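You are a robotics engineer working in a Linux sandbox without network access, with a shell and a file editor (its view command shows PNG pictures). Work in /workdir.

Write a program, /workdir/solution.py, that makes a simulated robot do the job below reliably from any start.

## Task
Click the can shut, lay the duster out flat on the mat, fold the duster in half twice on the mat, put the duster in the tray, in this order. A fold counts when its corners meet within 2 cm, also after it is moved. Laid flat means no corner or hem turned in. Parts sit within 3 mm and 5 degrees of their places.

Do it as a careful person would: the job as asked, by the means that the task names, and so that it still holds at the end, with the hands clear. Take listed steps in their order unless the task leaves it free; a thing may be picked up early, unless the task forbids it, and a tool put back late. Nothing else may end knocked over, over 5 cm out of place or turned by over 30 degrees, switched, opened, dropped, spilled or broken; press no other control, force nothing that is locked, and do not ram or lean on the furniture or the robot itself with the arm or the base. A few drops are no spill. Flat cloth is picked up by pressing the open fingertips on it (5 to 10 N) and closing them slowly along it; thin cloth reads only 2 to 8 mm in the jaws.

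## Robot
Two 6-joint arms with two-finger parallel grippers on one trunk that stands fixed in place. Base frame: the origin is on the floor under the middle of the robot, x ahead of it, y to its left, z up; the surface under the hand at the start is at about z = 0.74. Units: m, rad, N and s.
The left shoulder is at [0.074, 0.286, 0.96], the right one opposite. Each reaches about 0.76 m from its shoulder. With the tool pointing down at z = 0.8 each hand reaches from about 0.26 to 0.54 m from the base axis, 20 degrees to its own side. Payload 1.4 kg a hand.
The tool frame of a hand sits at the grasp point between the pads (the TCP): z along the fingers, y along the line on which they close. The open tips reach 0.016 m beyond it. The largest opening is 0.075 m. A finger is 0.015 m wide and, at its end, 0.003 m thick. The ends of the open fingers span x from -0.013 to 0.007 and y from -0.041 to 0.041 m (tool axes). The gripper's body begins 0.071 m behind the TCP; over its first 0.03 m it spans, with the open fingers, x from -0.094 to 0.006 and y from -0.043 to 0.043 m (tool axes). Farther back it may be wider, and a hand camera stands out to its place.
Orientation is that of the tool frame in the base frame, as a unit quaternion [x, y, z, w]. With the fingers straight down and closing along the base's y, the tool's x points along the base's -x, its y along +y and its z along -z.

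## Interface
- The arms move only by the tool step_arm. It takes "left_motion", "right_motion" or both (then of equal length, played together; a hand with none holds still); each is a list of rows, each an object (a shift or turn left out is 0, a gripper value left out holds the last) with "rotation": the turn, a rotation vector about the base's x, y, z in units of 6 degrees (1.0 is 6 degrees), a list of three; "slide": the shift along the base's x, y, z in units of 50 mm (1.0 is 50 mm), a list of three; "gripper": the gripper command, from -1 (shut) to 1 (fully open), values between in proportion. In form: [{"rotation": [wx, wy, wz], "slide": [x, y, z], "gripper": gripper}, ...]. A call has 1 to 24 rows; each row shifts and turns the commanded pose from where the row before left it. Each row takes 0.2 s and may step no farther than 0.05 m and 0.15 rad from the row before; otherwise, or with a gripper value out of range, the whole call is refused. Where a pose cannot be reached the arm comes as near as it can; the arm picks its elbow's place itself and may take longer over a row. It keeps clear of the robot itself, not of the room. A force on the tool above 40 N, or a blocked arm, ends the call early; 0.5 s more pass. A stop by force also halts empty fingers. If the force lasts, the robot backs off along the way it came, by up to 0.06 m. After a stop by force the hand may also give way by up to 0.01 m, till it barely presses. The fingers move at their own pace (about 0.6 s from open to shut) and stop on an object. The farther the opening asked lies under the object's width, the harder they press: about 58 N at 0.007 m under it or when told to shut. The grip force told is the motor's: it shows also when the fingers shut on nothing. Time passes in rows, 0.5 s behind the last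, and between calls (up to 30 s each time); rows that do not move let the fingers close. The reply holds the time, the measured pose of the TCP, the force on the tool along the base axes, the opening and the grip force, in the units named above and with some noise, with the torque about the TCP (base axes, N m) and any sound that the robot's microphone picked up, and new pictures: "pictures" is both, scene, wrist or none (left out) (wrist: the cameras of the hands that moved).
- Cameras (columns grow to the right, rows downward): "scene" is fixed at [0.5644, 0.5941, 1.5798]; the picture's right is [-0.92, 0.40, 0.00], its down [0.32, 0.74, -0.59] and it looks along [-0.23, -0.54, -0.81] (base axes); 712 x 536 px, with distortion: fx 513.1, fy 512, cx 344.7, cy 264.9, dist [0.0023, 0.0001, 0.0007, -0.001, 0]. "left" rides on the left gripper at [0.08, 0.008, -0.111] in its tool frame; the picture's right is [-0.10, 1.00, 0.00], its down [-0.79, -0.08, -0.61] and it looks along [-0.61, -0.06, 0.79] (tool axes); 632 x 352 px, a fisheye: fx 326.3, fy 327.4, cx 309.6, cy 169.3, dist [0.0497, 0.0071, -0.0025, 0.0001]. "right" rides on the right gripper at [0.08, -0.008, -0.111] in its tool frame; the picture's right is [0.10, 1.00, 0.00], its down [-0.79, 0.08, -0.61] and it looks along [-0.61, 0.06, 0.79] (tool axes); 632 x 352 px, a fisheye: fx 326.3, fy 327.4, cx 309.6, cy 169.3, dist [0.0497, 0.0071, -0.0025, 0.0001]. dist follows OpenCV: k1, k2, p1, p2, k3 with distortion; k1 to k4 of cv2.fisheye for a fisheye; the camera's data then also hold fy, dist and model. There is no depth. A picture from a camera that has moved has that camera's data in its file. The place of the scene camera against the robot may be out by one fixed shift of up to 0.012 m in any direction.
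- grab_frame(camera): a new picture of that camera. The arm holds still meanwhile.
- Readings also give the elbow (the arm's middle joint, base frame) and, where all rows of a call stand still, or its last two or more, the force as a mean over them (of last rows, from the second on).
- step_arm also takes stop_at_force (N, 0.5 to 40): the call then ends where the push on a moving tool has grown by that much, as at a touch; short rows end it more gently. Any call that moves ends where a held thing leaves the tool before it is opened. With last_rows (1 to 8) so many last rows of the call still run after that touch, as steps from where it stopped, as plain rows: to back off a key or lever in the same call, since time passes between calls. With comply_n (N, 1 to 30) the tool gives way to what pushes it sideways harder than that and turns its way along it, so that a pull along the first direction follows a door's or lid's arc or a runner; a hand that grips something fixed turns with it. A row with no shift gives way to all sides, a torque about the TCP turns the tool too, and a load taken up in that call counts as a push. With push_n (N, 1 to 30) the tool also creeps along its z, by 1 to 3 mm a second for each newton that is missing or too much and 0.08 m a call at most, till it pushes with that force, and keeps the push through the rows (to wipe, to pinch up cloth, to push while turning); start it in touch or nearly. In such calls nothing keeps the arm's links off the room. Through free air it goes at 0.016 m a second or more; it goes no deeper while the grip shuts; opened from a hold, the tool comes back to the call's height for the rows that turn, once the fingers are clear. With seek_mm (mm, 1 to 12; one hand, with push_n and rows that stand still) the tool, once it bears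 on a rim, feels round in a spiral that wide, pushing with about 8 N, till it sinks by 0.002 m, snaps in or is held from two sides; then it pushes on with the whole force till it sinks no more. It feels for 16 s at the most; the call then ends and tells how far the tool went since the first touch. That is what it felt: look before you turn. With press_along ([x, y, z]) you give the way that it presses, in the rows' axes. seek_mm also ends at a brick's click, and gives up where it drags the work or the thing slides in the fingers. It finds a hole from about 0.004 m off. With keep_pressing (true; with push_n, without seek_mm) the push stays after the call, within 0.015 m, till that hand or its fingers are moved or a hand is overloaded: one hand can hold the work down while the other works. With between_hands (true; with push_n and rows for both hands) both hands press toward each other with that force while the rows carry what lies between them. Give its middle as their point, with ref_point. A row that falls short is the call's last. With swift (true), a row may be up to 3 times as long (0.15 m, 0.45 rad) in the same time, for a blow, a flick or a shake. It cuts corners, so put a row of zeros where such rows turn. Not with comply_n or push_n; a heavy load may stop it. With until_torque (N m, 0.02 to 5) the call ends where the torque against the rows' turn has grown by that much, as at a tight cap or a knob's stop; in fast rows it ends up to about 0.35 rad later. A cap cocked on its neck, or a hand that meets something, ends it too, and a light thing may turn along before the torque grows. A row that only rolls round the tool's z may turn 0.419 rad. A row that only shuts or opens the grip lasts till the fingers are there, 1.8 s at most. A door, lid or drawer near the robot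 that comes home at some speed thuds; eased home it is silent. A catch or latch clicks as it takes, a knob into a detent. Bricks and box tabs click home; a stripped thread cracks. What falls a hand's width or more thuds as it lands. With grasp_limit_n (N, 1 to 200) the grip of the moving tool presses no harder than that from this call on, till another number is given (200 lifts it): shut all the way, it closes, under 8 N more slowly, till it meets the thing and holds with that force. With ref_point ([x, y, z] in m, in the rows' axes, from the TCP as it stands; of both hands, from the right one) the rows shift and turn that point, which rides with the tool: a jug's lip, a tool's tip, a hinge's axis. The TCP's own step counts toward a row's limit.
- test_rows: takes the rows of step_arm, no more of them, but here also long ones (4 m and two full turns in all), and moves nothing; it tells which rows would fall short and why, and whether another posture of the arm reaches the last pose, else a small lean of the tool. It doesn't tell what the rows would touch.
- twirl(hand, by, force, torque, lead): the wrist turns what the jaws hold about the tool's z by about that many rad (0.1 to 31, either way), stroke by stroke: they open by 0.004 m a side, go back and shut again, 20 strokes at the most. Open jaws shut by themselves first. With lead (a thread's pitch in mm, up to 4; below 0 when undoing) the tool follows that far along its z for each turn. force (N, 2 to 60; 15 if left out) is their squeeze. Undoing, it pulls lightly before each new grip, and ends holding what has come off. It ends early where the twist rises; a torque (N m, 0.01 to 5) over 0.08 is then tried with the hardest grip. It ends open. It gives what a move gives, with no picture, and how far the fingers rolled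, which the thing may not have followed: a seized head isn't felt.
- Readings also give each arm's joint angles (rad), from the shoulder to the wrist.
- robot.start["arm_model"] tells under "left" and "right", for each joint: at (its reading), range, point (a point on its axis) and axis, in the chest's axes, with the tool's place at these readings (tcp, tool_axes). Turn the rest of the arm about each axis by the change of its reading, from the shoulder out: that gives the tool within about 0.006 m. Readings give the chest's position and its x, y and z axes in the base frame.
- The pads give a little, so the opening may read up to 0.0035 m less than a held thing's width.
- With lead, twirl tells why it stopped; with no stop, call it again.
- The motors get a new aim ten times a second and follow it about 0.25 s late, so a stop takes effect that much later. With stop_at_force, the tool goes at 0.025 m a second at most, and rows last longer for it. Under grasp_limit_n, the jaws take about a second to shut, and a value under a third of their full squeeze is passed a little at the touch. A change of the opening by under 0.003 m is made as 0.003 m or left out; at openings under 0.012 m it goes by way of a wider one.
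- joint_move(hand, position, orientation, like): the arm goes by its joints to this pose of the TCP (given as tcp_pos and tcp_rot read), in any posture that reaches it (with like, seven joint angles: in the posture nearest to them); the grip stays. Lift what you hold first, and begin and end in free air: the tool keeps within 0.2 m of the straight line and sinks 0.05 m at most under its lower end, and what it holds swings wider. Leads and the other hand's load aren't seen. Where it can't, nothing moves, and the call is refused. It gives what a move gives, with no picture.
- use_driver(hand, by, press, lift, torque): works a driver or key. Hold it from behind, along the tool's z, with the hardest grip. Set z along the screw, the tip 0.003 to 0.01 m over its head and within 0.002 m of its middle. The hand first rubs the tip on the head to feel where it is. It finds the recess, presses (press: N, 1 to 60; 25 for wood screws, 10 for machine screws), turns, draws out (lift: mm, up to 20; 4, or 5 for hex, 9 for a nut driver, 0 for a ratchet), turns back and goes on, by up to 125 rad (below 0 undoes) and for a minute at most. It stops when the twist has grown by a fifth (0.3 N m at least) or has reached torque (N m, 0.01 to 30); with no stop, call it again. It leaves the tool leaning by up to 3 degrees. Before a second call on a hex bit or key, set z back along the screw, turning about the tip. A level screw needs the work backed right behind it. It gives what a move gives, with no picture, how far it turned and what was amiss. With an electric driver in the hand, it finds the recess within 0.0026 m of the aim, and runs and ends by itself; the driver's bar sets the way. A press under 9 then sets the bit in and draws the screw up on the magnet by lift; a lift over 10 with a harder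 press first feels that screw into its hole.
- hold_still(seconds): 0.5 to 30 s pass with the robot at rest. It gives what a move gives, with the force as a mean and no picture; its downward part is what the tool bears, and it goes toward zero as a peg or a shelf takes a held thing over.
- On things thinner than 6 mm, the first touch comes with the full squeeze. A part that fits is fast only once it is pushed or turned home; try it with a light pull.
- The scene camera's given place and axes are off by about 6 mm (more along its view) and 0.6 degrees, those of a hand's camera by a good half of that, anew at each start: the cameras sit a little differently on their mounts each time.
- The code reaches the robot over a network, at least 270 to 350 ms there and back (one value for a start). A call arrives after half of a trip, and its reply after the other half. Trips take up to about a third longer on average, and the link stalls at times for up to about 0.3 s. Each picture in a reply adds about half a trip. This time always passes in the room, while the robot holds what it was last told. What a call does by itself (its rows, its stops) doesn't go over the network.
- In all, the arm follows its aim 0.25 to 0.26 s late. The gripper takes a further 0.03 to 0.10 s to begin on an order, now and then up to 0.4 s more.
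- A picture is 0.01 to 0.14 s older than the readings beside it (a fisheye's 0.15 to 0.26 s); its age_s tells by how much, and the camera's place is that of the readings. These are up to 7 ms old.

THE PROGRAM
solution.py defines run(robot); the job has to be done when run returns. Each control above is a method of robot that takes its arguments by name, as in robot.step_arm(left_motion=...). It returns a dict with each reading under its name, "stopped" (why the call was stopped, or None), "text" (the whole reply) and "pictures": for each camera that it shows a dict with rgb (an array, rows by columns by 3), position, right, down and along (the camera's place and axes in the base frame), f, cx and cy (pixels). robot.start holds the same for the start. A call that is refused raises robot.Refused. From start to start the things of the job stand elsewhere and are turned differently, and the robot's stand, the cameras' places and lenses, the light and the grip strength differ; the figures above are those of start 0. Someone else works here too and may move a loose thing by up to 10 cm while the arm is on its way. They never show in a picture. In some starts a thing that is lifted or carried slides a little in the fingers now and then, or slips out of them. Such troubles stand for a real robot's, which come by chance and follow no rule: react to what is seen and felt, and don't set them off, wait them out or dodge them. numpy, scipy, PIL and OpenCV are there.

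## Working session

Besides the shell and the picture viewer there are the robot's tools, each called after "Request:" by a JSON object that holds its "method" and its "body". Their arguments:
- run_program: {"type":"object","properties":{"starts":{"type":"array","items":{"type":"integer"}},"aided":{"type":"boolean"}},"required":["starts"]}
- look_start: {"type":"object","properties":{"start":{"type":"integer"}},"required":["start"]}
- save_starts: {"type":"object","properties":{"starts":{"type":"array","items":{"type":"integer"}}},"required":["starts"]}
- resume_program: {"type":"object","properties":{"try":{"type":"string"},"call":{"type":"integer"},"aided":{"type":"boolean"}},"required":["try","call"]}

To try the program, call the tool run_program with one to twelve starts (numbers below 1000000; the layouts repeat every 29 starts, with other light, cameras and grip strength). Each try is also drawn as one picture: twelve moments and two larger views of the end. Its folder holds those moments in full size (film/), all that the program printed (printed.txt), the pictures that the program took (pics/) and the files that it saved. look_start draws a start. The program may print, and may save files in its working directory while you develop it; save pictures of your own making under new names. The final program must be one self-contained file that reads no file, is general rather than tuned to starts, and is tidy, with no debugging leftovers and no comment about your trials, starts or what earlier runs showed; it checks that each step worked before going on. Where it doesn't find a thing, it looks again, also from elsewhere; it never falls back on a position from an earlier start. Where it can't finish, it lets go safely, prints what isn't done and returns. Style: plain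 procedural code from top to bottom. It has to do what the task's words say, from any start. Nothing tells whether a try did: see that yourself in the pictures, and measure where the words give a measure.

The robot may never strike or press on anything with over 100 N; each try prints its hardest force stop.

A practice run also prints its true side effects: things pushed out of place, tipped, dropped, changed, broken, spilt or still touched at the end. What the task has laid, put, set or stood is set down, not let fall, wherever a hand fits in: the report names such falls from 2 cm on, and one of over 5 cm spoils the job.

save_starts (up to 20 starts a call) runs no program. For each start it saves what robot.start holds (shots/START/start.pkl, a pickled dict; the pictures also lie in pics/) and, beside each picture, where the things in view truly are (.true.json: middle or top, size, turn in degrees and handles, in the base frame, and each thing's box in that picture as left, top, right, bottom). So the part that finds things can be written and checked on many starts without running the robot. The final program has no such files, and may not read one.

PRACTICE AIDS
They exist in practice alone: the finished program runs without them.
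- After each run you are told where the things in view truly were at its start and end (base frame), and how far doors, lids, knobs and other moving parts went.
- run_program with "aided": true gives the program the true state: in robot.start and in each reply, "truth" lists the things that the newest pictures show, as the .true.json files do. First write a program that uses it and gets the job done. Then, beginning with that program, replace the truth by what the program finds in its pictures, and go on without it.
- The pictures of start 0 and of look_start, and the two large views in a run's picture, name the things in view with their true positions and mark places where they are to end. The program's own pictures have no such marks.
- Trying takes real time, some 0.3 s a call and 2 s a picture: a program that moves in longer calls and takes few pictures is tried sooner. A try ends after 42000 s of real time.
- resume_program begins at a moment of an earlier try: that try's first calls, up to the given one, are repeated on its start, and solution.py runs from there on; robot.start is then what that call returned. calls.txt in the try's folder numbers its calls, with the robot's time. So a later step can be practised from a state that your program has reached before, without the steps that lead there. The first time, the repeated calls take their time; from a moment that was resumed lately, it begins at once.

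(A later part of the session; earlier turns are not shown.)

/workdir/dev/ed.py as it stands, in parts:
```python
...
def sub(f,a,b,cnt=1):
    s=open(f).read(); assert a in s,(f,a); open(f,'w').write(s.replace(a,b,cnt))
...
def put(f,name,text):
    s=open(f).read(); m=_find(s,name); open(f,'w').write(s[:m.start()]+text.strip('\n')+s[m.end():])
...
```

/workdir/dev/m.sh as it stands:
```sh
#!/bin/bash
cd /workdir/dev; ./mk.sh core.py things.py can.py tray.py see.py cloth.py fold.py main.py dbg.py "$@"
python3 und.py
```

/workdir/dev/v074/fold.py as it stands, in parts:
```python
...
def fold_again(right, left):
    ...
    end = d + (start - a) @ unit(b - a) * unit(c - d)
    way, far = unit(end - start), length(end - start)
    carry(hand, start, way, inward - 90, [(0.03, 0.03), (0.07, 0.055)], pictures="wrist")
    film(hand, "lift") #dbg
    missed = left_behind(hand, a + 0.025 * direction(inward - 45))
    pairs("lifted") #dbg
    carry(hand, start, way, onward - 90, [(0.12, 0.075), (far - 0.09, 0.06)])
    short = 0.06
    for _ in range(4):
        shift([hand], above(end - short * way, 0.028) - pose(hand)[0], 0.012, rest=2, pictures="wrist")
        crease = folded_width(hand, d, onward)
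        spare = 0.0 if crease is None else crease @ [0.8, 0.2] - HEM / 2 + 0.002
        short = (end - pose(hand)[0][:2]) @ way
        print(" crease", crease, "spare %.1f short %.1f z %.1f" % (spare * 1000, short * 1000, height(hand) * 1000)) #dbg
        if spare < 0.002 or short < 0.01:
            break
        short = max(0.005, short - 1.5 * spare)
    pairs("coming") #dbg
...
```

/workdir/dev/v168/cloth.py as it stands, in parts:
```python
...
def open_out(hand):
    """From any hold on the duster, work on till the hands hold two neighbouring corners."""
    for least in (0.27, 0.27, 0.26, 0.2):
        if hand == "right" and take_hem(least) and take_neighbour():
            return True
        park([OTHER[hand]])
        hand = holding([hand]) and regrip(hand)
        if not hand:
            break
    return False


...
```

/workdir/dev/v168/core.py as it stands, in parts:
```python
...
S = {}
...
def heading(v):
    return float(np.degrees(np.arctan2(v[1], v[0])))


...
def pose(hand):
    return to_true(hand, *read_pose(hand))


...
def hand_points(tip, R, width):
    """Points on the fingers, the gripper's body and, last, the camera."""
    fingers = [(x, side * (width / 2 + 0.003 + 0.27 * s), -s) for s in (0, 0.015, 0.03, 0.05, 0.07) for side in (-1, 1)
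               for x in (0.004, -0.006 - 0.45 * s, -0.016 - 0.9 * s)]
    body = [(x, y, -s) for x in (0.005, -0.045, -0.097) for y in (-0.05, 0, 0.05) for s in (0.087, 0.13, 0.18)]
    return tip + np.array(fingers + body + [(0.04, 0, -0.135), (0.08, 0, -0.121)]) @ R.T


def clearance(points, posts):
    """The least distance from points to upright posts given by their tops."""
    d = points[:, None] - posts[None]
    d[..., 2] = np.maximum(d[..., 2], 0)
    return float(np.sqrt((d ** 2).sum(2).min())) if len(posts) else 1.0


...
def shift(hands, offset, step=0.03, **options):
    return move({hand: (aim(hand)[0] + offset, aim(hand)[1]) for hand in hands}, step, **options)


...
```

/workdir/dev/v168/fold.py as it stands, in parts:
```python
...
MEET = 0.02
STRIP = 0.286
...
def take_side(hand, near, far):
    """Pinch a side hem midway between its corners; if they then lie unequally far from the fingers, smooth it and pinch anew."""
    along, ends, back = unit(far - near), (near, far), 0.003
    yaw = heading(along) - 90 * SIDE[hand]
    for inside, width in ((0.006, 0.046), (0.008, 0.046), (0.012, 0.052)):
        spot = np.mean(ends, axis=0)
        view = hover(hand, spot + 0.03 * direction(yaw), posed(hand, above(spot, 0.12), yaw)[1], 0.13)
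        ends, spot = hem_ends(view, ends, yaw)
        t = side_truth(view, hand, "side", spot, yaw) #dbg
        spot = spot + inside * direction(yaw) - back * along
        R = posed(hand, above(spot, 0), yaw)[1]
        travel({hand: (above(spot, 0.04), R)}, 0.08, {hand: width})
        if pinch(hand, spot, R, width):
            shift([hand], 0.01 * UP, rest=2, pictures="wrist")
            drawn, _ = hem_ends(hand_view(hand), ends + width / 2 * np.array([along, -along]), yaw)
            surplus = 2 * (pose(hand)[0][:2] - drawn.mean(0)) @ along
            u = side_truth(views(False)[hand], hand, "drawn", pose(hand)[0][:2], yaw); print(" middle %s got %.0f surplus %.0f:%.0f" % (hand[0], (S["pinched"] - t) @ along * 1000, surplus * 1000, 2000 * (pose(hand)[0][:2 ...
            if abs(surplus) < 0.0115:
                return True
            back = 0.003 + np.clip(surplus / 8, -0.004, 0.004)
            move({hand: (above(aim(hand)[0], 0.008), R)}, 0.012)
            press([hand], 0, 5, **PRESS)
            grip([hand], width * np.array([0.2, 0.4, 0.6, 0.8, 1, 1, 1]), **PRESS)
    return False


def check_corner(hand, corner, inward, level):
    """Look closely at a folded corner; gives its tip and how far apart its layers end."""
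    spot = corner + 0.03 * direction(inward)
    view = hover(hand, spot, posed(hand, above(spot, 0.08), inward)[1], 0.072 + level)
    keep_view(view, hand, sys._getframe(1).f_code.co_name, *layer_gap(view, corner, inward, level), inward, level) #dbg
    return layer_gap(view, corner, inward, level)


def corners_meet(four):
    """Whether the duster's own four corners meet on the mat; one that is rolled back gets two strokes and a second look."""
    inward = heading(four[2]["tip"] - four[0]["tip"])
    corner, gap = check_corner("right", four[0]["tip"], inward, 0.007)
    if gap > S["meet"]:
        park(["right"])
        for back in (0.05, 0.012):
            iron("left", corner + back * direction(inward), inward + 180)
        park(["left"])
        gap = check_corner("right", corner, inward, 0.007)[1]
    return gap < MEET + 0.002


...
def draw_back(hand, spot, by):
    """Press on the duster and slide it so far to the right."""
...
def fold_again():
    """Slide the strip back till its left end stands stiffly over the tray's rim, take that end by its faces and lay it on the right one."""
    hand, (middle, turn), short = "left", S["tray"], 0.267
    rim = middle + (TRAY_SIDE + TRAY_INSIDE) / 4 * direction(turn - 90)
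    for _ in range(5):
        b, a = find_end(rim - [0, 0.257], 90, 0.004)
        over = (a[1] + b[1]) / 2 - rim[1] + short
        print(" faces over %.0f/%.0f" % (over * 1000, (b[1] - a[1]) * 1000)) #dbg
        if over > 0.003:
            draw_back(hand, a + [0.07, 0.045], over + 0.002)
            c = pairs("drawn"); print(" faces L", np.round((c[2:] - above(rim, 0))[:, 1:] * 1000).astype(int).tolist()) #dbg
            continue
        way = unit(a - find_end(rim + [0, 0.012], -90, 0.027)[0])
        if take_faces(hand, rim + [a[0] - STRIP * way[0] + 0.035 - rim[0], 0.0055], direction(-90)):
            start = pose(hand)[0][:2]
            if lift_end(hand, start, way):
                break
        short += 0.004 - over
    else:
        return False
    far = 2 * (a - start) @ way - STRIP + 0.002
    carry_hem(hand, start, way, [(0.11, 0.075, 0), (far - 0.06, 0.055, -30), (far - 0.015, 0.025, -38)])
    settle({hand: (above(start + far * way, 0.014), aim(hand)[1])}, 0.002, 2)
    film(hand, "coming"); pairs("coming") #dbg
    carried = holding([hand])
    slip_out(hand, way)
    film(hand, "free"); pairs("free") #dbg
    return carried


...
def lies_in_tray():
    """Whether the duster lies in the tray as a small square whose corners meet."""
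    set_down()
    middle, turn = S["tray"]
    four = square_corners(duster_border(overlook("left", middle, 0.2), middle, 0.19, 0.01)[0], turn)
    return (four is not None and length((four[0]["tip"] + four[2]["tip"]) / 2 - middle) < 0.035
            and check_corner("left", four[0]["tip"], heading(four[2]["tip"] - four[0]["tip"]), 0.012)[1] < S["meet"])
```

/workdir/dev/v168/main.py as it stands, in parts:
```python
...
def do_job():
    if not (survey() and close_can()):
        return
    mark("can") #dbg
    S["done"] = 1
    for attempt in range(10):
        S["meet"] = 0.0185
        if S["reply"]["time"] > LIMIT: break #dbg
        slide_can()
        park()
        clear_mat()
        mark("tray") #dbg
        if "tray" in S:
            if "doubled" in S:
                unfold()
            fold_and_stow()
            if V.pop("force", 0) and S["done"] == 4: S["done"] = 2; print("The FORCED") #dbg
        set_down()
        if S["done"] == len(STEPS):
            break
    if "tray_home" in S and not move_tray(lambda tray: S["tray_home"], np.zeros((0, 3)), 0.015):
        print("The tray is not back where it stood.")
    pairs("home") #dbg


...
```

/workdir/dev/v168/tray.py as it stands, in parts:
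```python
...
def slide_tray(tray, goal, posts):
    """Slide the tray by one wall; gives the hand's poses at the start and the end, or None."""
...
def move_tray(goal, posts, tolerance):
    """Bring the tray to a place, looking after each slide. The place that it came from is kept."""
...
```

```bash
cd /workdir/dev; sed -n 331,640p core.py
```

```text
    """Unit rays through pixels, in the camera's own axes."""
    f, centre, dist = lens(cam)
    m = (np.asarray(pixels, float).reshape(-1, 2) - centre) / f
    if cam.get("model") == "fisheye":
        bent = angle = np.linalg.norm(m, axis=1) + 1e-9
        for _ in range(6):
            angle = bent / np.polyval(np.r_[dist[3::-1], 1], angle ** 2)
        return np.c_[m * (np.sin(angle) / bent)[:, None], np.cos(angle)]
    d = np.c_[cv2.undistortPoints(m[:, None], np.eye(3), dist)[:, 0], np.ones(len(m))] if len(m) else np.zeros((0, 3))
    return d / np.linalg.norm(d, axis=1, keepdims=True)


def pixels_of(cam, d):
    """Pixels of directions given in the camera's own axes."""
    f, centre, dist = lens(cam)
    if cam.get("model") == "fisheye":
        r = np.hypot(d[:, 0], d[:, 1]) + 1e-12
        angle = np.minimum(np.arctan2(r, d[:, 2]), 1.6)
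        return d[:, :2] * (angle * np.polyval(np.r_[dist[3::-1], 1], angle ** 2) / r)[:, None] * f + centre
    x, y = np.clip(d[:, :2] / np.maximum(d[:, 2:], 1e-3), -2, 2).T
    r2 = x * x + y * y
    k = 1 + dist[0] * r2 + dist[1] * r2 ** 2 + dist[4] * r2 ** 3
    return np.c_[x * k + 2 * dist[2] * x * y + dist[3] * (r2 + 2 * x * x),
                 y * k + 2 * dist[3] * x * y + dist[2] * (r2 + 2 * y * y)] * f + centre


def camera_pose(view, e=None):
    """The camera's true place and axes."""
    if e is None:
        e = view["basis"] @ S["error"][view["name"]]
    E = rot(e[:3])
    return view["pivot"] + e[3:] + E @ (view["position"] - view["pivot"]), E @ view["axes"]


def project(view, points):
    place, axes = camera_pose(view)
    return pixels_of(view, (np.asarray(points, float).reshape(-1, 3) - place) @ axes)


def on_plane(view, pixels, level=0.0):
    """Where pixels lie on a level plane at this height over the table."""
    place, axes = camera_pose(view)
    d = rays(view, pixels) @ axes.T
    return place[:2] + d[:, :2] * ((TABLE + level - place[2]) / np.minimum(d[:, 2], -0.02))[:, None]


def sample(image, pixels):
    q = np.asarray(pixels, np.float32)
    flat = q.reshape(len(q), -1, 2)
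    return cv2.remap(image, flat, None, cv2.INTER_LINEAR, borderMode=cv2.BORDER_REPLICATE).reshape(q.shape[:-1] + image.shape[2:])


def make_view(name, reply, picture):
    """A picture with what is needed to place it, in white-balanced log colours."""
    view = dict(picture, name=name, position=np.array(picture["position"], float))
    u, _, vt = np.linalg.svd(np.array([picture["right"], picture["down"], picture["along"]], float).T)
    view["axes"] = u @ vt
    if name == "scene":
        view["pivot"], view["basis"] = view["position"], np.diag([0.01] * 3 + [0.01] * 3)
    else:
        view["pivot"], view["tool"] = read_pose(name, reply)
        view["basis"], view["opening"] = error_basis(name, view["pivot"], view["tool"]), reply[name + "_opening"]
    x = cv2.GaussianBlur(picture["rgb"].astype(np.float32), (0, 0), 0.8) + 4
    top = x.max(2)
    pale = (x.min(2) > 0.75 * top) & (top > np.percentile(top, 60)) & (top < 250)
    if name not in S["white"] and pale.sum() > 2000:
        S["white"][name] = np.median(x[pale], axis=0)
    white = S["white"].get(name, np.ones(3, np.float32))
    view["log"] = np.log(x * (white.mean() / white)).astype(np.float32)
    return view


def colour(log, name):
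    r, g, b = log.transpose(2, 0, 1)
    if name == "green":
        return (g - r > 0.3) & (g - b > 0.08)
    if name == "greenish":
        return (g - r > 0.08) & (g - b > 0.06)
    if name == "wax":
        return (r - b > 0.2) & (r - g > -0.05) & (r - g < 0.6) & (g - b > 0.12)
    if name == "blue":
        return (b - r > 0.55) & (b - g > 0.35)
    return (r - b > 0.33) & ((r - g > 0.03) | (r > 5.45)) & (r - g < 0.6) & (g - b > 0.17)


def overhead(view, centre, half, level, cell):
    """The picture spread on a level plane: the places of the cells, their colours and which of them it covers."""
    steps = np.arange(-half, half, cell)
    grid = np.stack(np.meshgrid(steps, steps, indexing="ij"), -1) + centre[:2]
    pixels = project(view, np.c_[grid.reshape(-1, 2), np.full(len(steps) ** 2, TABLE + level)]).reshape(grid.shape)
    return grid, sample(view["log"], pixels), np.all((pixels > 1) & (pixels < np.array(view["log"].shape[1::-1]) - 2), axis=-1)


def blobs(mask, smallest):
    """The connected parts of a mask, largest first."""
    count, labels, stats, _ = cv2.connectedComponentsWithStats(mask.astype(np.uint8))
    return [labels == i for i in np.argsort(-stats[1:, 4]) + 1 if stats[i, 4] >= smallest]


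def tidy(mask, size=3):
    return cv2.morphologyEx(mask.astype(np.uint8), cv2.MORPH_OPEN, np.ones((size, size), np.uint8)) > 0


def outline(mask):
    """Border pixels of a mask, and the outward direction at each."""
    contours, _ = cv2.findContours(mask.astype(np.uint8), cv2.RETR_LIST, cv2.CHAIN_APPROX_NONE)
    if not contours:
        return np.zeros((0, 2)), np.zeros((0, 2))
    p = np.vstack(contours)[:, 0]
    soft = cv2.GaussianBlur(mask.astype(np.float32), (0, 0), 2.5)
    n = -np.c_[cv2.Sobel(soft, -1, 1, 0)[p[:, 1], p[:, 0]], cv2.Sobel(soft, -1, 0, 1)[p[:, 1], p[:, 0]]]
    inside = (p.min(1) > 5) & (p[:, 0] < mask.shape[1] - 6) & (p[:, 1] < mask.shape[0] - 6)
    return p[inside].astype(float), (n / (np.linalg.norm(n, axis=1, keepdims=True) + 1e-9))[inside]


def table_border(view, mask):
    """Exact pixels of a dark mask's border where the pale table lies behind it."""
    p, n = outline(mask)
    if not len(p):
        return p
    t = np.arange(-3, 5.1, 0.5)
    r, g, b = sample(view["log"], p[:, None] + n[:, None] * t[:, None]).transpose(2, 0, 1)
    good = (np.abs(r - g)[:, -1] < 0.1) & (np.abs(b - g)[:, -1] < 0.12) & (r[:, -1] - r[:, 0] > 0.7)
    v = np.exp(r)
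    share = np.clip((v[:, -1:] - v) / (v[:, -1:] - v[:, :1] + 1e-6), 0, 1)
    return (p + n * (t[0] - 0.25 + 0.5 * share.sum(1))[:, None])[good]


# ---------------------------------------------------------------- calibration on the mat's edges

def mat_corners(mat=None):
    x, y, turn, a, b = S["mat"] if mat is None else mat
    return np.array([[a, b], [-a, b], [-a, -b], [a, -b]]) @ rot([0, 0, turn])[:2, :2].T + [x, y]


def mat_pixels(view):
    parts = blobs(tidy(colour(view["log"], "green"), 5), 600)
    if not parts:
        return np.zeros((0, 2))
    return table_border(view, np.any([m for m in parts if m.sum() > 0.2 * parts[0].sum()], axis=0))


def edge_misfit(view, x, sides=None):
    """Pixel distances from the seen mat edge to the model; x is the camera's error, then the mat."""
    place, axes = camera_pose(view, x[:6])
    d = view["edge"] @ axes.T
    a = np.c_[mat_corners(x[6:]), np.full(4, TABLE)] - place
    b = np.roll(a, -1, axis=0)
    n = np.cross(a, b)
    n /= np.linalg.norm(n, axis=1, keepdims=True)
    off = d @ n.T
    if sides is None:
        a, b = (v / np.linalg.norm(v, axis=1, keepdims=True) for v in (a, b))
        beyond = np.maximum(0, np.maximum(-d @ np.cross(n, a).T, -d @ np.cross(b, n).T))
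        sides = np.argmin(np.hypot(off, beyond), axis=1)
    return off[np.arange(len(d)), sides] * view["f"], sides


def calibrate(scales=(3.0, 1.5)):
    """Fit the mat, the scene camera and both arms' errors to all mat edges seen so far."""
    spans = {"scene": slice(5, 11), "left": slice(11, 11 + ERROR_TERMS), "right": slice(11 + ERROR_TERMS, None)}
    for scale in scales:
        x = np.r_[S["mat"], S["error"]["scene"], S["error"]["left"], S["error"]["right"]]
        prior = np.r_[np.full(5, 1 / 0.03 ** 2), np.ones(len(x) - 5)]
        H, g = np.diag(prior), prior * (x - np.r_[S["mat_seen"], np.zeros(len(x) - 5)])
        for view in S["edges"]:
            local = np.r_[view["basis"] @ S["error"][view["name"]], S["mat"]]
            r, sides = edge_misfit(view, local)
            J = np.array([edge_misfit(view, local + 1e-5 * e, sides)[0] - r for e in np.eye(11)]).T / 1e-5
            A = np.zeros((len(r), len(x)))
            A[:, :5], A[:, spans[view["name"]]] = J[:, 6:], J[:, :6] @ view["basis"]
            w = (2.0 if view["name"] == "scene" else 0.25) / (1 + (r / scale) ** 2)
            H, g = H + A.T @ (A * w[:, None]), g + A.T @ (w * r)
        x -= np.linalg.solve(H, g)
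        S["mat"] = x[:5]
        S["error"] = {name: x[span] for name, span in spans.items()}


def remember_edges(view):
    edge = mat_pixels(view)
    if len(edge) >= 40:
        edge = edge[np.linspace(0, len(edge) - 1, 200 if view["name"] == "scene" else 48).astype(int)]
        S["edges"].append(dict({k: view[k] for k in ("name", "position", "axes", "pivot", "basis", "f")}, edge=rays(view, edge)))


def views(learn=True):
    """The pictures of the last reply; the mat's edges in them refine the calibration."""
    found = {name: make_view(name, S["reply"], picture) for name, picture in S["reply"].get("pictures", {}).items()}
    if learn:
        for name in HANDS:
            if name in found:
                remember_edges(found[name])
        calibrate()
    return found


def parked(hand, swing=0.0):
    """The hand's pose at rest, swung outward round the shoulder by so many degrees."""
    Z = rot([0, 0, np.radians(swing * SIDE[hand])])
    return shoulder(hand) + Z @ [0.16, 0.11 * SIDE[hand], 0.01], Z @ tool(20 * SIDE[hand])


def in_sight(hand, swing):
    """How many points of a parked arm stand between the scene camera and the work."""
    eye = np.array(S["robot"].start["pictures"]["scene"]["position"])
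    sights = np.vstack([hand_points(*parked(hand, swing), OPEN), arm_chain(hand, *parked(hand, swing))[0][2:]]) - eye
    shadows = eye[:2] + sights[:, :2] * (TABLE - eye[2]) / np.minimum(sights[:, 2:], -0.01)
    return np.all(np.abs(shadows - [0.42, 0.1]) < [0.24, 0.4], axis=1).sum()


def picture_of(name):
    return make_view(name, S["reply"], S["robot"].grab_frame(camera=name)["pictures"][name])


def look():
    """A new scene picture; a parked arm that would hide the work swings aside for it."""
    arcs = {}
    for hand in HANDS:
        swing = min(range(0, 106, 15), key=lambda swing: in_sight(hand, swing) + swing / 8)
        if swing and length(aim(hand)[0] - parked(hand)[0]) < 0.05:
            arcs[hand] = [parked(hand, angle) for angle in range(0, swing + 1, 5)]
    if arcs:
        play({hand: arc + [None] * 2 for hand, arc in arcs.items()})
    view = picture_of("scene")
    if arcs:
        play({hand: arc[::-1] for hand, arc in arcs.items()})
    return view


def find_fingertips(hand, shots):
    """How far the fingertips lie from where the hand's camera expects them."""
    view = shots[0]
    bright = np.max([2.5 * np.exp(v["log"].max(2)) - 1.5 * np.exp(v["log"].min(2)) for v in shots], axis=0)

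    def expected(offset):
        tips = view["pivot"] + (offset + [[0.0065, -0.0388, 0.0135], [0.0065, 0.0388, 0.0135]]) @ view["tool"].T
        return pixels_of(view, (tips - view["position"]) @ view["axes"])

    seen = []
    for u, v in np.round(expected(np.zeros(3))).astype(int):
        patch = cv2.resize(bright[v - 30:v + 45, u - 30:u + 30], None, fx=4, fy=4, interpolation=cv2.INTER_LINEAR)
        dark = blobs(patch < 0.6 * np.percentile(patch, 5) + 0.4 * np.percentile(patch, 50), 1000)
        if not dark or dark[0][0].any():
            return np.zeros(3)
        rows, columns = np.nonzero(dark[0])
        seen.append([u - 30.4 + columns[rows < rows.min() + 8].mean() / 4, v - 30.4 + rows.min() / 4])
    fit = least_squares(lambda d: np.r_[(expected(d) - seen).ravel(), d / 0.008], np.zeros(3))
    return fit.x if length(fit.x) < 0.015 else np.zeros(3)


def begin(robot):
    S.clear()
    S.update(robot=robot, done=0, reply=robot.start, edges=[], white={}, heard="", aim={}, sent={}, lead={}, pressed={},
             tip={hand: np.zeros(3) for hand in HANDS},
             error={"scene": np.zeros(6), "left": np.zeros(ERROR_TERMS), "right": np.zeros(ERROR_TERMS)})
    for hand in HANDS:
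        restart(hand)


def find_mat(view):
    if len(mat_pixels(view)) < 200:
        return False
    points = on_plane(view, outline(blobs(tidy(colour(view["log"], "green"), 7), 1)[0])[0])
    centre, size, turn = cv2.minAreaRect(points.astype(np.float32))
    if abs(wrap(turn, 180)) > 45:
        size = size[::-1]
    S["mat"] = S["mat_seen"] = np.r_[centre, np.radians(wrap(turn, 90)), np.array(size) / 2]
    remember_edges(view)
    calibrate((30, 10, 3))
    return True


def park(hands=HANDS):
    """Bring the open hands out of the scene camera's way; an arm that is stuck draws back a little first."""
    for _ in range(3):
        if travel({hand: parked(hand) for hand in hands}, widths={hand: OPEN for hand in hands}):
            break
        for hand in hands:
            p, R = pose(hand)
            move({hand: reaching(hand, p + 0.04 * unit(above(shoulder(hand) + [0.25, 0, 0], 0.25) - p), R)})


def survey():
    """Find the mat, then view it with both hands to learn where the arms truly are."""
    park()
    if not find_mat(look()):
        return False
    x, y = S["mat"][:2]
    shots = {hand: [] for hand in HANDS}
    plan = [((-0.20, 0.20, 0.22), 35, 0), ((-0.02, 0.20, 0.13), 75, 10), ((-0.17, 0.13, 0.11), 5, 15), ((-0.10, 0.17, 0.20), 45, 25)]
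    for (dx, dy, level), yaw, pitch in plan:
        move({hand: posed(hand, above((max(x + dx, 0.23), y + dy * SIDE[hand]), level), -yaw * SIDE[hand], pitch) for hand in HANDS},
             0.048, rest=2, pictures="wrist")
        for hand, view in views(False).items():
            shots[hand].append(view)
            remember_edges(view)
    calibrate((40, 20, 10, 5, 3, 1.5, 1.5))
    for hand in HANDS:
        S["tip"][hand] = find_fingertips(hand, shots[hand])
    return True
```

```bash
cd /workdir/dev; cat > /tmp/e.py <<'E'
exec(open('ed.py').read())
sub('fold.py','        for _ in range(3):\n            shift([hand], (goal','        for _ in range(4):\n            shift([hand], (goal')
sub('fold.py','''    hand, (middle, turn), short = "left", S["tray"], 0.267
''','''    hand, (middle, turn), short, pulls = "left", S["tray"], 0.2675, 0
''')
sub('fold.py','''    for _ in range(5):
        b, a = find_end''','''    for _ in range(7):
        b, a = find_end''')
sub('fold.py','''        if over > 0.003:
            draw_back(hand, a + [0.07, 0.045], over + 0.002)
''','''        pulls = pulls + 1 if over > (0.003, 0.003, 0.008)[min(pulls, 2)] else 0
        if pulls:
            draw_back(hand, a + [0.07, 0.025], over + 0.005)
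''')
sub('fold.py','far = 2 * (a - start) @ way - STRIP + 0.002','far = (a - start) @ way - 0.006')
put('fold.py','corners_meet','''
def corners_meet(four):
    """Whether the duster's own four corners meet on the mat, nearly enough to be measured in the tray."""
    return check_corner("right", four[0]["tip"], heading(four[2]["tip"] - four[0]["tip"]), 0.007)[1] < MEET + 0.009
''')
sub('fold.py','0.012)[1] < S["meet"])','0.012)[1] < MEET - 0.001)')
sub('main.py','        S["meet"] = 0.0185\n','')
sub('main.py','for attempt in range(10):','for _ in range(10):')
sub('fold.py','if abs(surplus) < 0.0115:','if -0.0115 < surplus < 0.0085:')
sub('cloth.py','(0.27, 0.27, 0.26, 0.2)','(0.255, 0.255, 0.25, 0.2)')
E
python3 /tmp/e.py; cat > e52.py <<'E'
V={}; LIMIT=800
def setup(): pass
E
./m.sh e52.py; grep -n 'S\["pinched"\]\|S\["meet"\]\|V\.\|LIMIT' core.py things.py can.py tray.py see.py cloth.py fold.py main.py; sed -n 310,340p cloth.py; cat tray.py
```

```text
dups ['play', 'fold_once', 'report', 'pairs']
shadow cloth in layer_gap
undefined run {'refusal'}
cloth.py:40:    S["pinched"] = pose(hand)[0][:2]
cloth.py:426:        if S["reply"]["time"] > LIMIT: return None #dbg
fold.py:37:            u = side_truth(views(False)[hand], hand, "drawn", pose(hand)[0][:2], yaw); print(" middle %s got %.0f surplus %.0f:%.0f" % (hand[0], (S["pinched"] - t) @ along * 1000, surplus * 1000, 2000 * (pose(hand)[0][:2] - u) @ along)) #dbg
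main.py:40:        if S["reply"]["time"] > LIMIT: break #dbg
main.py:49:            if V.pop("force", 0) and S["done"] == 4: S["done"] = 2; print("The FORCED") #dbg
            break
    return False


def leave_corners(right, left):
    """Let go of the duster and, if it lies open, undo the pinch at these two of its four corners."""
    border, _ = find_duster()
    if area_of(border) > 0.8:
        four, _ = four_corners(border)
        spread({"right": four[right], "left": four[left]})


def lay_out(span):
    """Let the duster hang from two corners far out, then draw it flat onto the mat toward the robot."""
    start = np.array([max(S["mat"][0] - S["mat"][3] + 0.032, 0.262), S["mat"][1] + 0.005])
    far = next((ahead for ahead in np.arange(0.38, 0.28, -0.01)
                if min(margin(hand, *goal) for hand, goal in side_by_side(start + [ahead, 0], 0, span, 0.3).items()) > 0.15), 0.28)
    sweep(between_hands(), 0, span - 0.025, [(0.03, 0.15)])
    if sweep(start, 0, span - 0.01, [(far - 0.27, 0.32)]):
        sweep(start, 0, span, [(far, 0.3), (far - 0.01, 0.25), (far - 0.15, 0.17), (0.13, 0.095)])
        sweep(start, 0, span + 0.018, [(0.06, 0.04), (0.0, 0.012)])
    leave_corners(0, 3)


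def turn_over(span):
    """Let the duster hang from two corners and draw it flat away from the robot, so that its other face is up."""
    start = np.array([0.27, S["mat"][1]])
    if sweep(between_hands(), 0, span, [(0.06, 0.15), (0.08, HANG)]):
        sweep(start, 0, span, [(0.0, HANG)])
        sweep(start, 0, span, [(0.0, 0.26), (0.08, 0.18)])
        sweep(start, 0, span + 0.018, [(0.23, 0.08), (0.3, 0.035), (0.34, 0.012)], 60)


# ---------------------------------------------------------------- the tray

def wall_grip(tray, wall, along, flip, lean):
    """The hand's pose on one of the tray's walls."""
    middle, turn = tray
    xy = middle + (TRAY_SIDE / 2 - 0.003) * direction(turn + wall) + along * direction(turn + wall + 90)
    return above(xy, 0.013), tool(turn + wall + flip, lean)


def slide_tray(tray, goal, posts):
    """Slide the tray by one wall; gives the hand's poses at the start and the end, or None."""
    hand = "left"
    goal = goal[0], tray[1] + wrap(goal[1] - tray[1], 90)

    def cost(choice):
        poses = [wall_grip(place, *choice) for place in (tray, goal)]
        return (abs(choice[1]) * 10 + abs(choice[3]) / 20 + 30 * max(0, 0.3 - min(margin(hand, *p) for p in poses))
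                + sum(abs(wrap(heading(-R[:, 0]) - heading(p - shoulder(hand)))) / 180 for p, R in poses)
                + 150 * max(0, 0.03 - min(clearance(hand_points(*p, 0.045), posts) for p in poses)))

    choice = min(((wall, along, flip, lean) for wall in (0, 90, 180, 270) for along in (-0.06, 0, 0.06)
                  for flip in (-90, 90) for lean in (0, 10, 20)), key=cost)
    p, R = wall_grip(tray, *choice)
    travel({hand: (p + 0.035 * UP, R)}, widths={hand: 0.045})
    settle({hand: (p + 0.03 * UP, R)}, 0.004)
    if not (shift([hand], -0.028 * UP, 0.005, stop_at_force=8) and settle({hand: (p, R)}, 0.003)):
        return None
    grip([hand], [0], grasp_limit_n=25)
    if not 0.0015 < opening(hand) < 0.012:
        return None
    before, off = pose(hand), aim(hand)[0] - pose(hand)[0]
    rows = int(max(length(goal[0] - tray[0]) / 0.015, abs(goal[1] - tray[1]) / 4)) + 1
    path = [wall_grip((tray[0] + t * (goal[0] - tray[0]), tray[1] + t * (goal[1] - tray[1])), *choice) for t in np.arange(1, rows + 1) / rows]
    play({hand: [(q + off * UP, Q) for q, Q in path] + [None] * 2})
    settle({hand: path[-1]}, 0.004, 1)
    return before, pose(hand)


def move_tray(goal, posts, tolerance):
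    """Bring the tray to a place, looking after each slide. The place that it came from is kept."""
    slid = None
    for attempt in range(5):
        tray = search_tray()
        if tray is None:
            park()
            continue
        if slid and "tray_home" not in S:
            (p0, R0), (p1, R1) = slid
            back = R0 @ R1.T
            S["tray_home"] = p0[:2] + back[:2, :2] @ (tray[0] - p1[:2]), tray[1] + heading(back[:, 0])
        S["tray"], place = tray, goal(tray)
        if length(place[0] - tray[0]) < tolerance and abs(wrap(place[1] - tray[1], 90)) < 6:
            return True
        if attempt < 4:
            slid = slide_tray(tray, place, posts)
            grip(["left"], [0.045] * 2, grasp_limit_n=200)
            shift(["left"], 0.06 * UP, 0.02)
            park()
    return False


def clear_mat():
    """Slide the tray off the mat, to its left."""
    x, y, turn, _, half = S["mat"]
    return move_tray(lambda tray: (np.array([0.385, y + half + 0.142]), np.degrees(turn)), np.zeros((0, 3)), 0.012)
```

```bash
cd /workdir/dev; cat > /tmp/e.py <<'E'
exec(open('ed.py').read())
sub('cloth.py','    S["pinched"] = pose(hand)[0][:2]\n','    S["pinched"] = pose(hand)[0][:2] #dbg\n')
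sub('tray.py','def slide_tray(tray, goal, posts):','def slide_tray(tray, goal):')
sub('tray.py',''' / 180 for p, R in poses)
                + 150 * max(0, 0.03 - min(clearance(hand_points(*p, 0.045), posts) for p in poses)))''',' / 180 for p, R in poses))')
sub('tray.py','def move_tray(goal, posts, tolerance):','def move_tray(goal, tolerance):')
sub('tray.py','slide_tray(tray, place, posts)','slide_tray(tray, place)')
sub('tray.py',' np.zeros((0, 3)), 0.012)',' 0.012)')
sub('main.py',' np.zeros((0, 3)), 0.015)',' 0.015)')
E
python3 /tmp/e.py; grep -n 'move_tray\|slide_tray' *.py | grep -v '^e[0-9]'; ./m.sh e52.py
```

```text
main.py:53:    if "tray_home" in S and not move_tray(lambda tray: S["tray_home"], 0.015):
tray.py:12:def slide_tray(tray, goal):
tray.py:40:def move_tray(goal, tolerance):
tray.py:56:            slid = slide_tray(tray, place)
tray.py:66:    return move_tray(lambda tray: (np.array([0.385, y + half + 0.142]), np.degrees(turn)), 0.012)
dups ['play', 'fold_once', 'report', 'pairs']
shadow cloth in layer_gap
undefined run {'refusal'}
```

Request:
{"method": "run_program", "body": {"starts": [224,225,226,227,228,229,230,231,232,233,234,235], "aided": true}}

```text
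start 224: the program ran to its end; ended at 559 s after 269 calls; force stops 0; side effects: none; picture: runs/169_start224/film.png
truly, at the start (base frame, m): wax can middle [0.376, -0.226, 0.759], turned 168.0 degrees; wax can lid middle [0.322, -0.085, 0.746], turned -122.0 degrees; duster middle [0.544, -0.151, 0.762], its own corners [[0.505, -0.119, 0.741], [0.457, -0.181, 0.756], [0.578, -0.111, 0.757], [0.607, -0.052, 0.745]], 21% lying open; mat top [0.41, 0.155, 0.74], turned -90.0 degrees; tray top [0.441, 0.404, 0.744], turned -129.0 degrees; crayon middle [0.321, -0.311, 0.748], turned -20.0 degrees; blue shorts middle [0.425, -0.575, 0.766], its own corners (two of the hem, then the upper outer ends) [[0.453, -0.498, 0.741], [0.461, -0.675, 0.741], [0.42, -0.564, 0.761], [0.45, -0.555, 0.768]], the middle of its top edge [0.465, -0.504, 0.765], 21% lying open; tray middle [0.441, 0.404, 0.755], turned -129.0 degrees
truly, at the end (base frame, m): wax can middle [0.361, -0.224, 0.759], turned 167.0 degrees; wax can lid middle [0.361, -0.224, 0.777], turned -155.0 degrees; duster middle [0.439, 0.395, 0.75], its own corners [[0.341, 0.356, 0.752], [0.35, 0.355, 0.749], [0.36, 0.35, 0.745], [0.345, 0.371, 0.755]], 26% lying open; mat top [0.41, 0.155, 0.74], turned -90.0 degrees; tray top [0.443, 0.402, 0.744], turned -130.0 degrees; crayon middle [0.321, -0.311, 0.748], turned -20.0 degrees; tray middle [0.443, 0.402, 0.755], turned -130.0 degrees; blue shorts middle [0.425, -0.575, 0.766], its own corners (two of the hem, then the upper outer ends) [[0.453, -0.498, 0.741], [0.461, -0.675, 0.741], [0.42, -0.564, 0.761], [0.45, -0.555, 0.768]], the middle of its top edge [0.465, -0.504, 0.765], 21% lying open

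start 225: the program ran to its end; ended at 1013 s after 470 calls; force stops 0; side effects: none; picture: runs/169_start225/film.png
truly, at the start (base frame, m): wax can middle [0.406, -0.088, 0.759], turned 66.0 degrees; wax can lid middle [0.335, -0.253, 0.746], turned -135.0 degrees; duster middle [0.525, -0.137, 0.759], its own corners [[0.47, -0.1, 0.741], [0.438, -0.184, 0.763], [0.589, -0.113, 0.741], [0.549, -0.025, 0.743]], 25% lying open; mat top [0.46, 0.105, 0.74], turned -90.0 degrees; tray top [0.492, 0.333, 0.744], turned -110.0 degrees; crayon middle [0.371, -0.361, 0.748], turned -20.0 degrees; blue shorts middle [0.475, -0.625, 0.766], its own corners (two of the hem, then the upper outer ends) [[0.503, -0.548, 0.741], [0.511, -0.725, 0.741], [0.47, -0.614, 0.761], [0.5, -0.605, 0.768]], the middle of its top edge [0.515, -0.554, 0.765], 21% lying open; tray middle [0.492, 0.333, 0.755], turned -110.0 degrees
truly, at the end (base frame, m): wax can middle [0.409, -0.114, 0.759], turned 67.0 degrees; wax can lid middle [0.409, -0.114, 0.777], turned -139.0 degrees; duster middle [0.491, 0.33, 0.749], its own corners [[0.412, 0.263, 0.753], [0.415, 0.271, 0.747], [0.416, 0.272, 0.746], [0.411, 0.271, 0.758]], 26% lying open; mat top [0.46, 0.105, 0.74], turned -90.0 degrees; tray top [0.501, 0.333, 0.744], turned -111.0 degrees; crayon middle [0.371, -0.361, 0.748], turned -20.0 degrees; tray middle [0.501, 0.333, 0.755], turned -111.0 degrees; blue shorts middle [0.475, -0.625, 0.766], its own corners (two of the hem, then the upper outer ends) [[0.503, -0.548, 0.741], [0.511, -0.725, 0.741], [0.47, -0.614, 0.761], [0.5, -0.605, 0.768]], the middle of its top edge [0.515, -0.554, 0.765], 21% lying open

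start 226: the program ran to its end; ended at 1138 s after 544 calls; force stops 0; side effects: none; picture: runs/169_start226/film.png
truly, at the start (base frame, m): wax can middle [0.309, -0.183, 0.759], turned 25.0 degrees; wax can lid middle [0.305, -0.274, 0.746], turned 74.0 degrees; duster middle [0.497, -0.127, 0.759], its own corners [[0.429, -0.117, 0.741], [0.433, -0.198, 0.759], [0.544, -0.089, 0.741], [0.487, -0.021, 0.742]], 24% lying open; mat top [0.46, 0.105, 0.74], turned -90.0 degrees; tray top [0.512, 0.312, 0.744], turned -67.0 degrees; crayon middle [0.371, -0.361, 0.748], turned -20.0 degrees; tray middle [0.512, 0.312, 0.755], turned -67.0 degrees
truly, at the end (base frame, m): wax can middle [0.309, -0.183, 0.759], turned 25.0 degrees; wax can lid middle [0.309, -0.183, 0.777], turned 154.0 degrees; duster middle [0.438, 0.112, 0.748], its own corners [[0.277, 0.003, 0.749], [0.523, 0.134, 0.742], [0.595, 0.209, 0.76], [0.358, 0.221, 0.741]], 51% lying open; mat top [0.46, 0.105, 0.74], turned -90.0 degrees; tray top [0.504, 0.308, 0.744], turned -68.0 degrees; crayon middle [0.371, -0.361, 0.748], turned -20.0 degrees; tray middle [0.504, 0.308, 0.755], turned -68.0 degrees; blue shorts middle [0.475, -0.625, 0.766], its own corners (two of the hem, then the upper outer ends) [[0.503, -0.548, 0.741], [0.511, -0.725, 0.741], [0.47, -0.614, 0.761], [0.5, -0.605, 0.768]], the middle of its top edge [0.515, -0.554, 0.765], 21% lying open

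start 227: the program ran to its end; ended at 669 s after 315 calls; force stops 0; side effects: none; picture: runs/169_start227/film.png
truly, at the start (base frame, m): wax can middle [0.318, -0.021, 0.759], turned -106.0 degrees; wax can lid middle [0.482, -0.193, 0.746], turned -25.0 degrees; duster middle [0.539, -0.009, 0.76], its own corners [[0.496, 0.059, 0.741], [0.443, -0.007, 0.764], [0.589, 0.01, 0.741], [0.602, 0.061, 0.743]], 22% lying open; mat top [0.46, 0.205, 0.74], turned -90.0 degrees; tray top [0.419, 0.401, 0.744], turned -95.0 degrees; blue shorts middle [0.475, -0.525, 0.766], its own corners (two of the hem, then the upper outer ends) [[0.503, -0.448, 0.741], [0.511, -0.625, 0.741], [0.47, -0.514, 0.761], [0.5, -0.505, 0.768]], the middle of its top edge [0.515, -0.454, 0.765], 21% lying open; crayon middle [0.371, -0.261, 0.748], turned -20.0 degrees; tray middle [0.419, 0.401, 0.755], turned -95.0 degrees
truly, at the end (base frame, m): wax can middle [0.318, -0.02, 0.759], turned -106.0 degrees; wax can lid middle [0.318, -0.02, 0.777], turned 8.0 degrees; duster middle [0.418, 0.403, 0.749], its own corners [[0.364, 0.319, 0.754], [0.365, 0.32, 0.75], [0.369, 0.321, 0.745], [0.362, 0.327, 0.756]], 25% lying open; mat top [0.46, 0.205, 0.74], turned -90.0 degrees; tray top [0.416, 0.411, 0.744], turned -94.0 degrees; crayon middle [0.371, -0.261, 0.748], turned -20.0 degrees; tray middle [0.416, 0.411, 0.755], turned -94.0 degrees; blue shorts middle [0.475, -0.525, 0.766], its own corners (two of the hem, then the upper outer ends) [[0.503, -0.448, 0.741], [0.511, -0.625, 0.741], [0.47, -0.514, 0.761], [0.5, -0.505, 0.768]], the middle of its top edge [0.515, -0.454, 0.765], 21% lying open

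start 228: the program ran to its end; ended at 851 s after 395 calls; force stops 0; side effects: none; picture: runs/169_start228/film.png
truly, at the start (base frame, m): wax can middle [0.404, -0.12, 0.759], turned 11.0 degrees; wax can lid middle [0.319, -0.197, 0.746], turned 72.0 degrees; duster middle [0.549, -0.21, 0.759], its own corners [[0.487, -0.192, 0.741], [0.477, -0.282, 0.752], [0.594, -0.165, 0.744], [0.561, -0.095, 0.744]], 25% lying open; mat top [0.46, 0.105, 0.74], turned -90.0 degrees; tray top [0.425, 0.307, 0.744], turned -79.0 degrees; crayon middle [0.371, -0.361, 0.748], turned -20.0 degrees; tray middle [0.425, 0.307, 0.755], turned -79.0 degrees
truly, at the end (base frame, m): wax can middle [0.405, -0.122, 0.759], turned 11.0 degrees; wax can lid middle [0.405, -0.122, 0.777], turned 76.0 degrees; duster middle [0.436, 0.096, 0.747], its own corners [[0.315, 0.192, 0.748], [0.559, 0.22, 0.757], [0.553, 0.1, 0.753], [0.307, 0.049, 0.745]], 61% lying open; mat top [0.46, 0.105, 0.74], turned -90.0 degrees; tray top [0.424, 0.303, 0.744], turned -80.0 degrees; crayon middle [0.371, -0.361, 0.748], turned -20.0 degrees; tray middle [0.424, 0.303, 0.755], turned -80.0 degrees; blue shorts middle [0.475, -0.625, 0.766], its own corners (two of the hem, then the upper outer ends) [[0.503, -0.548, 0.741], [0.511, -0.725, 0.741], [0.47, -0.614, 0.761], [0.5, -0.605, 0.768]], the middle of its top edge [0.515, -0.554, 0.765], 21% lying open

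start 229: the program ran to its end; ended at 881 s after 396 calls; force stops 0; side effects: none; picture: runs/169_start229/film.png
truly, at the start (base frame, m): wax can middle [0.322, -0.033, 0.759], turned 123.0 degrees; wax can lid middle [0.417, -0.166, 0.746], turned 133.0 degrees; duster middle [0.557, -0.016, 0.76], its own corners [[0.5, 0.011, 0.741], [0.481, -0.077, 0.749], [0.591, 0.024, 0.75], [0.57, 0.087, 0.742]], 23% lying open; mat top [0.46, 0.205, 0.74], turned -90.0 degrees; tray top [0.44, 0.409, 0.744], turned -108.0 degrees; crayon middle [0.371, -0.261, 0.748], turned -20.0 degrees; tray middle [0.44, 0.409, 0.755], turned -108.0 degrees
truly, at the end (base frame, m): wax can middle [0.322, -0.033, 0.759], turned 123.0 degrees; wax can lid middle [0.322, -0.033, 0.777], turned 160.0 degrees; duster middle [0.414, 0.16, 0.753], its own corners [[0.334, 0.102, 0.743], [0.432, 0.167, 0.752], [0.362, 0.234, 0.741], [0.332, 0.121, 0.741]], 26% lying open; mat top [0.46, 0.205, 0.74], turned -90.0 degrees; tray top [0.437, 0.414, 0.744], turned -107.0 degrees; crayon middle [0.371, -0.261, 0.748], turned -20.0 degrees; tray middle [0.437, 0.414, 0.755], turned -107.0 degrees; blue shorts middle [0.475, -0.525, 0.766], its own corners (two of the hem, then the upper outer ends) [[0.503, -0.448, 0.741], [0.511, -0.625, 0.741], [0.47, -0.514, 0.761], [0.5, -0.505, 0.768]], the middle of its top edge [0.515, -0.454, 0.765], 21% lying open

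start 230: the program ran to its end; ended at 705 s after 338 calls; force stops 0; side effects: none; picture: runs/169_start230/film.png
truly, at the start (base frame, m): wax can middle [0.293, -0.144, 0.759], turned -44.0 degrees; wax can lid middle [0.296, -0.275, 0.746], turned 81.0 degrees; duster middle [0.507, -0.128, 0.76], its own corners [[0.45, -0.121, 0.741], [0.437, -0.204, 0.765], [0.527, -0.095, 0.755], [0.493, -0.025, 0.751]], 22% lying open; mat top [0.41, 0.055, 0.74], turned -90.0 degrees; tray top [0.403, 0.322, 0.744], turned -104.0 degrees; crayon middle [0.321, -0.411, 0.748], turned -20.0 degrees; tray middle [0.403, 0.322, 0.755], turned -104.0 degrees
truly, at the end (base frame, m): wax can middle [0.295, -0.165, 0.759], turned -46.0 degrees; wax can lid middle [0.295, -0.165, 0.777], turned 104.0 degrees; duster middle [0.404, 0.309, 0.749], its own corners [[0.32, 0.249, 0.748], [0.326, 0.248, 0.745], [0.333, 0.252, 0.758], [0.326, 0.25, 0.756]], 26% lying open; mat top [0.41, 0.055, 0.74], turned -90.0 degrees; tray top [0.41, 0.316, 0.744], turned -105.0 degrees; crayon middle [0.321, -0.411, 0.748], turned -20.0 degrees; tray middle [0.41, 0.316, 0.755], turned -105.0 degrees; blue shorts middle [0.425, -0.675, 0.766], its own corners (two of the hem, then the upper outer ends) [[0.453, -0.598, 0.741], [0.461, -0.775, 0.741], [0.42, -0.664, 0.761], [0.45, -0.655, 0.768]], the middle of its top edge [0.465, -0.604, 0.765], 21% lying open

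start 231: the program ran to its end; ended at 920 s after 450 calls; force stops 0; side effects: none; picture: runs/169_start231/film.png
truly, at the start (base frame, m): wax can middle [0.283, -0.196, 0.759], turned -30.0 degrees; wax can lid middle [0.217, -0.286, 0.746], turned 5.0 degrees; duster middle [0.441, -0.258, 0.759], its own corners [[0.388, -0.242, 0.741], [0.371, -0.327, 0.752], [0.492, -0.225, 0.742], [0.449, -0.146, 0.744]], 24% lying open; mat top [0.36, 0.005, 0.74], turned -90.0 degrees; tray top [0.429, 0.245, 0.744], turned -64.0 degrees; crayon middle [0.271, -0.461, 0.748], turned -20.0 degrees; tray middle [0.429, 0.245, 0.755], turned -64.0 degrees
truly, at the end (base frame, m): wax can middle [0.288, -0.217, 0.759], turned -30.0 degrees; wax can lid middle [0.288, -0.217, 0.777], turned 53.0 degrees; duster middle [0.335, 0.021, 0.749], its own corners [[0.338, 0.128, 0.75], [0.449, -0.051, 0.748], [0.327, -0.126, 0.741], [0.384, 0.094, 0.741]], 42% lying open; mat top [0.36, 0.005, 0.74], turned -90.0 degrees; tray top [0.422, 0.243, 0.744], turned -65.0 degrees; crayon middle [0.271, -0.461, 0.748], turned -20.0 degrees; tray middle [0.422, 0.243, 0.755], turned -65.0 degrees; blue shorts middle [0.375, -0.725, 0.766], its own corners (two of the hem, then the upper outer ends) [[0.403, -0.648, 0.741], [0.411, -0.825, 0.741], [0.37, -0.714, 0.761], [0.4, -0.705, 0.768]], the middle of its top edge [0.415, -0.654, 0.765], 21% lying open

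start 232: the program ran to its end; ended at 618 s after 297 calls; force stops 0; side effects: none; picture: runs/169_start232/film.png
truly, at the start (base frame, m): wax can middle [0.321, -0.156, 0.759], turned -100.0 degrees; wax can lid middle [0.328, -0.326, 0.746], turned 99.0 degrees; duster middle [0.478, -0.141, 0.76], its own corners [[0.409, -0.117, 0.741], [0.409, -0.22, 0.752], [0.515, -0.112, 0.741], [0.473, -0.033, 0.742]], 24% lying open; mat top [0.41, 0.055, 0.74], turned -90.0 degrees; tray top [0.426, 0.296, 0.744], turned -91.0 degrees; crayon middle [0.321, -0.411, 0.748], turned -20.0 degrees; tray middle [0.426, 0.296, 0.755], turned -91.0 degrees
truly, at the end (base frame, m): wax can middle [0.324, -0.167, 0.759], turned -99.0 degrees; wax can lid middle [0.324, -0.167, 0.777], turned 121.0 degrees; duster middle [0.419, 0.289, 0.75], its own corners [[0.382, 0.194, 0.745], [0.373, 0.202, 0.75], [0.378, 0.205, 0.745], [0.379, 0.202, 0.754]], 25% lying open; mat top [0.41, 0.055, 0.74], turned -90.0 degrees; tray top [0.423, 0.299, 0.744], turned -89.0 degrees; crayon middle [0.321, -0.411, 0.748], turned -20.0 degrees; tray middle [0.423, 0.299, 0.755], turned -89.0 degrees; blue shorts middle [0.425, -0.675, 0.766], its own corners (two of the hem, then the upper outer ends) [[0.453, -0.598, 0.741], [0.461, -0.775, 0.741], [0.42, -0.664, 0.761], [0.45, -0.655, 0.768]], the middle of its top edge [0.465, -0.604, 0.765], 21% lying open

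start 233: the program ran to its end; ended at 600 s after 296 calls; force stops 0; side effects: none; picture: runs/169_start233/film.png
truly, at the start (base frame, m): wax can middle [0.304, -0.135, 0.759], turned 50.0 degrees; wax can lid middle [0.271, -0.26, 0.746], turned -110.0 degrees; duster middle [0.491, -0.223, 0.758], its own corners [[0.411, -0.182, 0.741], [0.413, -0.289, 0.749], [0.54, -0.182, 0.742], [0.506, -0.112, 0.741]], 25% lying open; mat top [0.41, 0.055, 0.74], turned -90.0 degrees; tray top [0.461, 0.342, 0.744], turned -100.0 degrees; crayon middle [0.321, -0.411, 0.748], turned -20.0 degrees; tray middle [0.461, 0.342, 0.755], turned -100.0 degrees
truly, at the end (base frame, m): wax can middle [0.307, -0.164, 0.759], turned 51.0 degrees; wax can lid middle [0.307, -0.164, 0.777], turned -87.0 degrees; duster middle [0.455, 0.328, 0.751], its own corners [[0.397, 0.243, 0.754], [0.392, 0.254, 0.751], [0.395, 0.254, 0.749], [0.399, 0.251, 0.757]], 25% lying open; mat top [0.41, 0.055, 0.74], turned -90.0 degrees; tray top [0.459, 0.339, 0.744], turned -100.0 degrees; crayon middle [0.321, -0.411, 0.748], turned -20.0 degrees; tray middle [0.459, 0.339, 0.755], turned -100.0 degrees; blue shorts middle [0.425, -0.675, 0.766], its own corners (two of the hem, then the upper outer ends) [[0.453, -0.598, 0.741], [0.461, -0.775, 0.741], [0.42, -0.664, 0.761], [0.45, -0.655, 0.768]], the middle of its top edge [0.465, -0.604, 0.765], 21% lying open

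start 234: the program ran to its end; ended at 928 s after 438 calls; force stops 0; side effects: none; picture: runs/169_start234/film.png
truly, at the start (base frame, m): wax can middle [0.376, -0.19, 0.759], turned -23.0 degrees; wax can lid middle [0.358, -0.295, 0.746], turned -132.0 degrees; duster middle [0.562, -0.27, 0.761], its own corners [[0.489, -0.238, 0.741], [0.491, -0.329, 0.752], [0.577, -0.222, 0.746], [0.613, -0.17, 0.754]], 20% lying open; mat top [0.46, 0.055, 0.74], turned -90.0 degrees; tray top [0.484, 0.249, 0.744], turned -122.0 degrees; crayon middle [0.371, -0.411, 0.748], turned -20.0 degrees; tray middle [0.484, 0.249, 0.755], turned -122.0 degrees
truly, at the end (base frame, m): wax can middle [0.376, -0.191, 0.759], turned -23.0 degrees; wax can lid middle [0.376, -0.191, 0.777], turned -115.0 degrees; duster middle [0.43, 0.053, 0.747], its own corners [[0.318, 0.205, 0.741], [0.553, 0.133, 0.741], [0.544, 0.057, 0.742], [0.288, -0.043, 0.745]], 58% lying open; mat top [0.46, 0.055, 0.74], turned -90.0 degrees; tray top [0.481, 0.246, 0.744], turned -122.0 degrees; crayon middle [0.371, -0.411, 0.748], turned -20.0 degrees; tray middle [0.481, 0.246, 0.755], turned -122.0 degrees; blue shorts middle [0.475, -0.675, 0.766], its own corners (two of the hem, then the upper outer ends) [[0.503, -0.598, 0.741], [0.511, -0.775, 0.741], [0.47, -0.664, 0.761], [0.5, -0.655, 0.768]], the middle of its top edge [0.515, -0.604, 0.765], 21% lying open

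start 235: the program ran to its end; ended at 863 s after 425 calls; force stops 0; side effects: none; picture: runs/169_start235/film.png
truly, at the start (base frame, m): wax can middle [0.362, -0.187, 0.759], turned 17.0 degrees; wax can lid middle [0.356, -0.28, 0.746], turned -136.0 degrees; duster middle [0.559, -0.236, 0.758], its own corners [[0.5, -0.213, 0.741], [0.478, -0.297, 0.766], [0.6, -0.203, 0.744], [0.575, -0.129, 0.743]], 25% lying open; mat top [0.46, 0.005, 0.74], turned -90.0 degrees; tray top [0.404, 0.27, 0.744], turned -84.0 degrees; crayon middle [0.371, -0.461, 0.748], turned -20.0 degrees; tray middle [0.404, 0.27, 0.755], turned -84.0 degrees
truly, at the end (base frame, m): wax can middle [0.365, -0.216, 0.759], turned 17.0 degrees; wax can lid middle [0.365, -0.216, 0.777], turned -118.0 degrees; duster middle [0.39, 0.264, 0.749], its own corners [[0.342, 0.177, 0.748], [0.343, 0.179, 0.746], [0.347, 0.179, 0.76], [0.348, 0.175, 0.76]], 26% lying open; mat top [0.46, 0.005, 0.74], turned -90.0 degrees; tray top [0.405, 0.265, 0.744], turned -84.0 degrees; crayon middle [0.371, -0.461, 0.748], turned -20.0 degrees; tray middle [0.405, 0.265, 0.755], turned -84.0 degrees
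```

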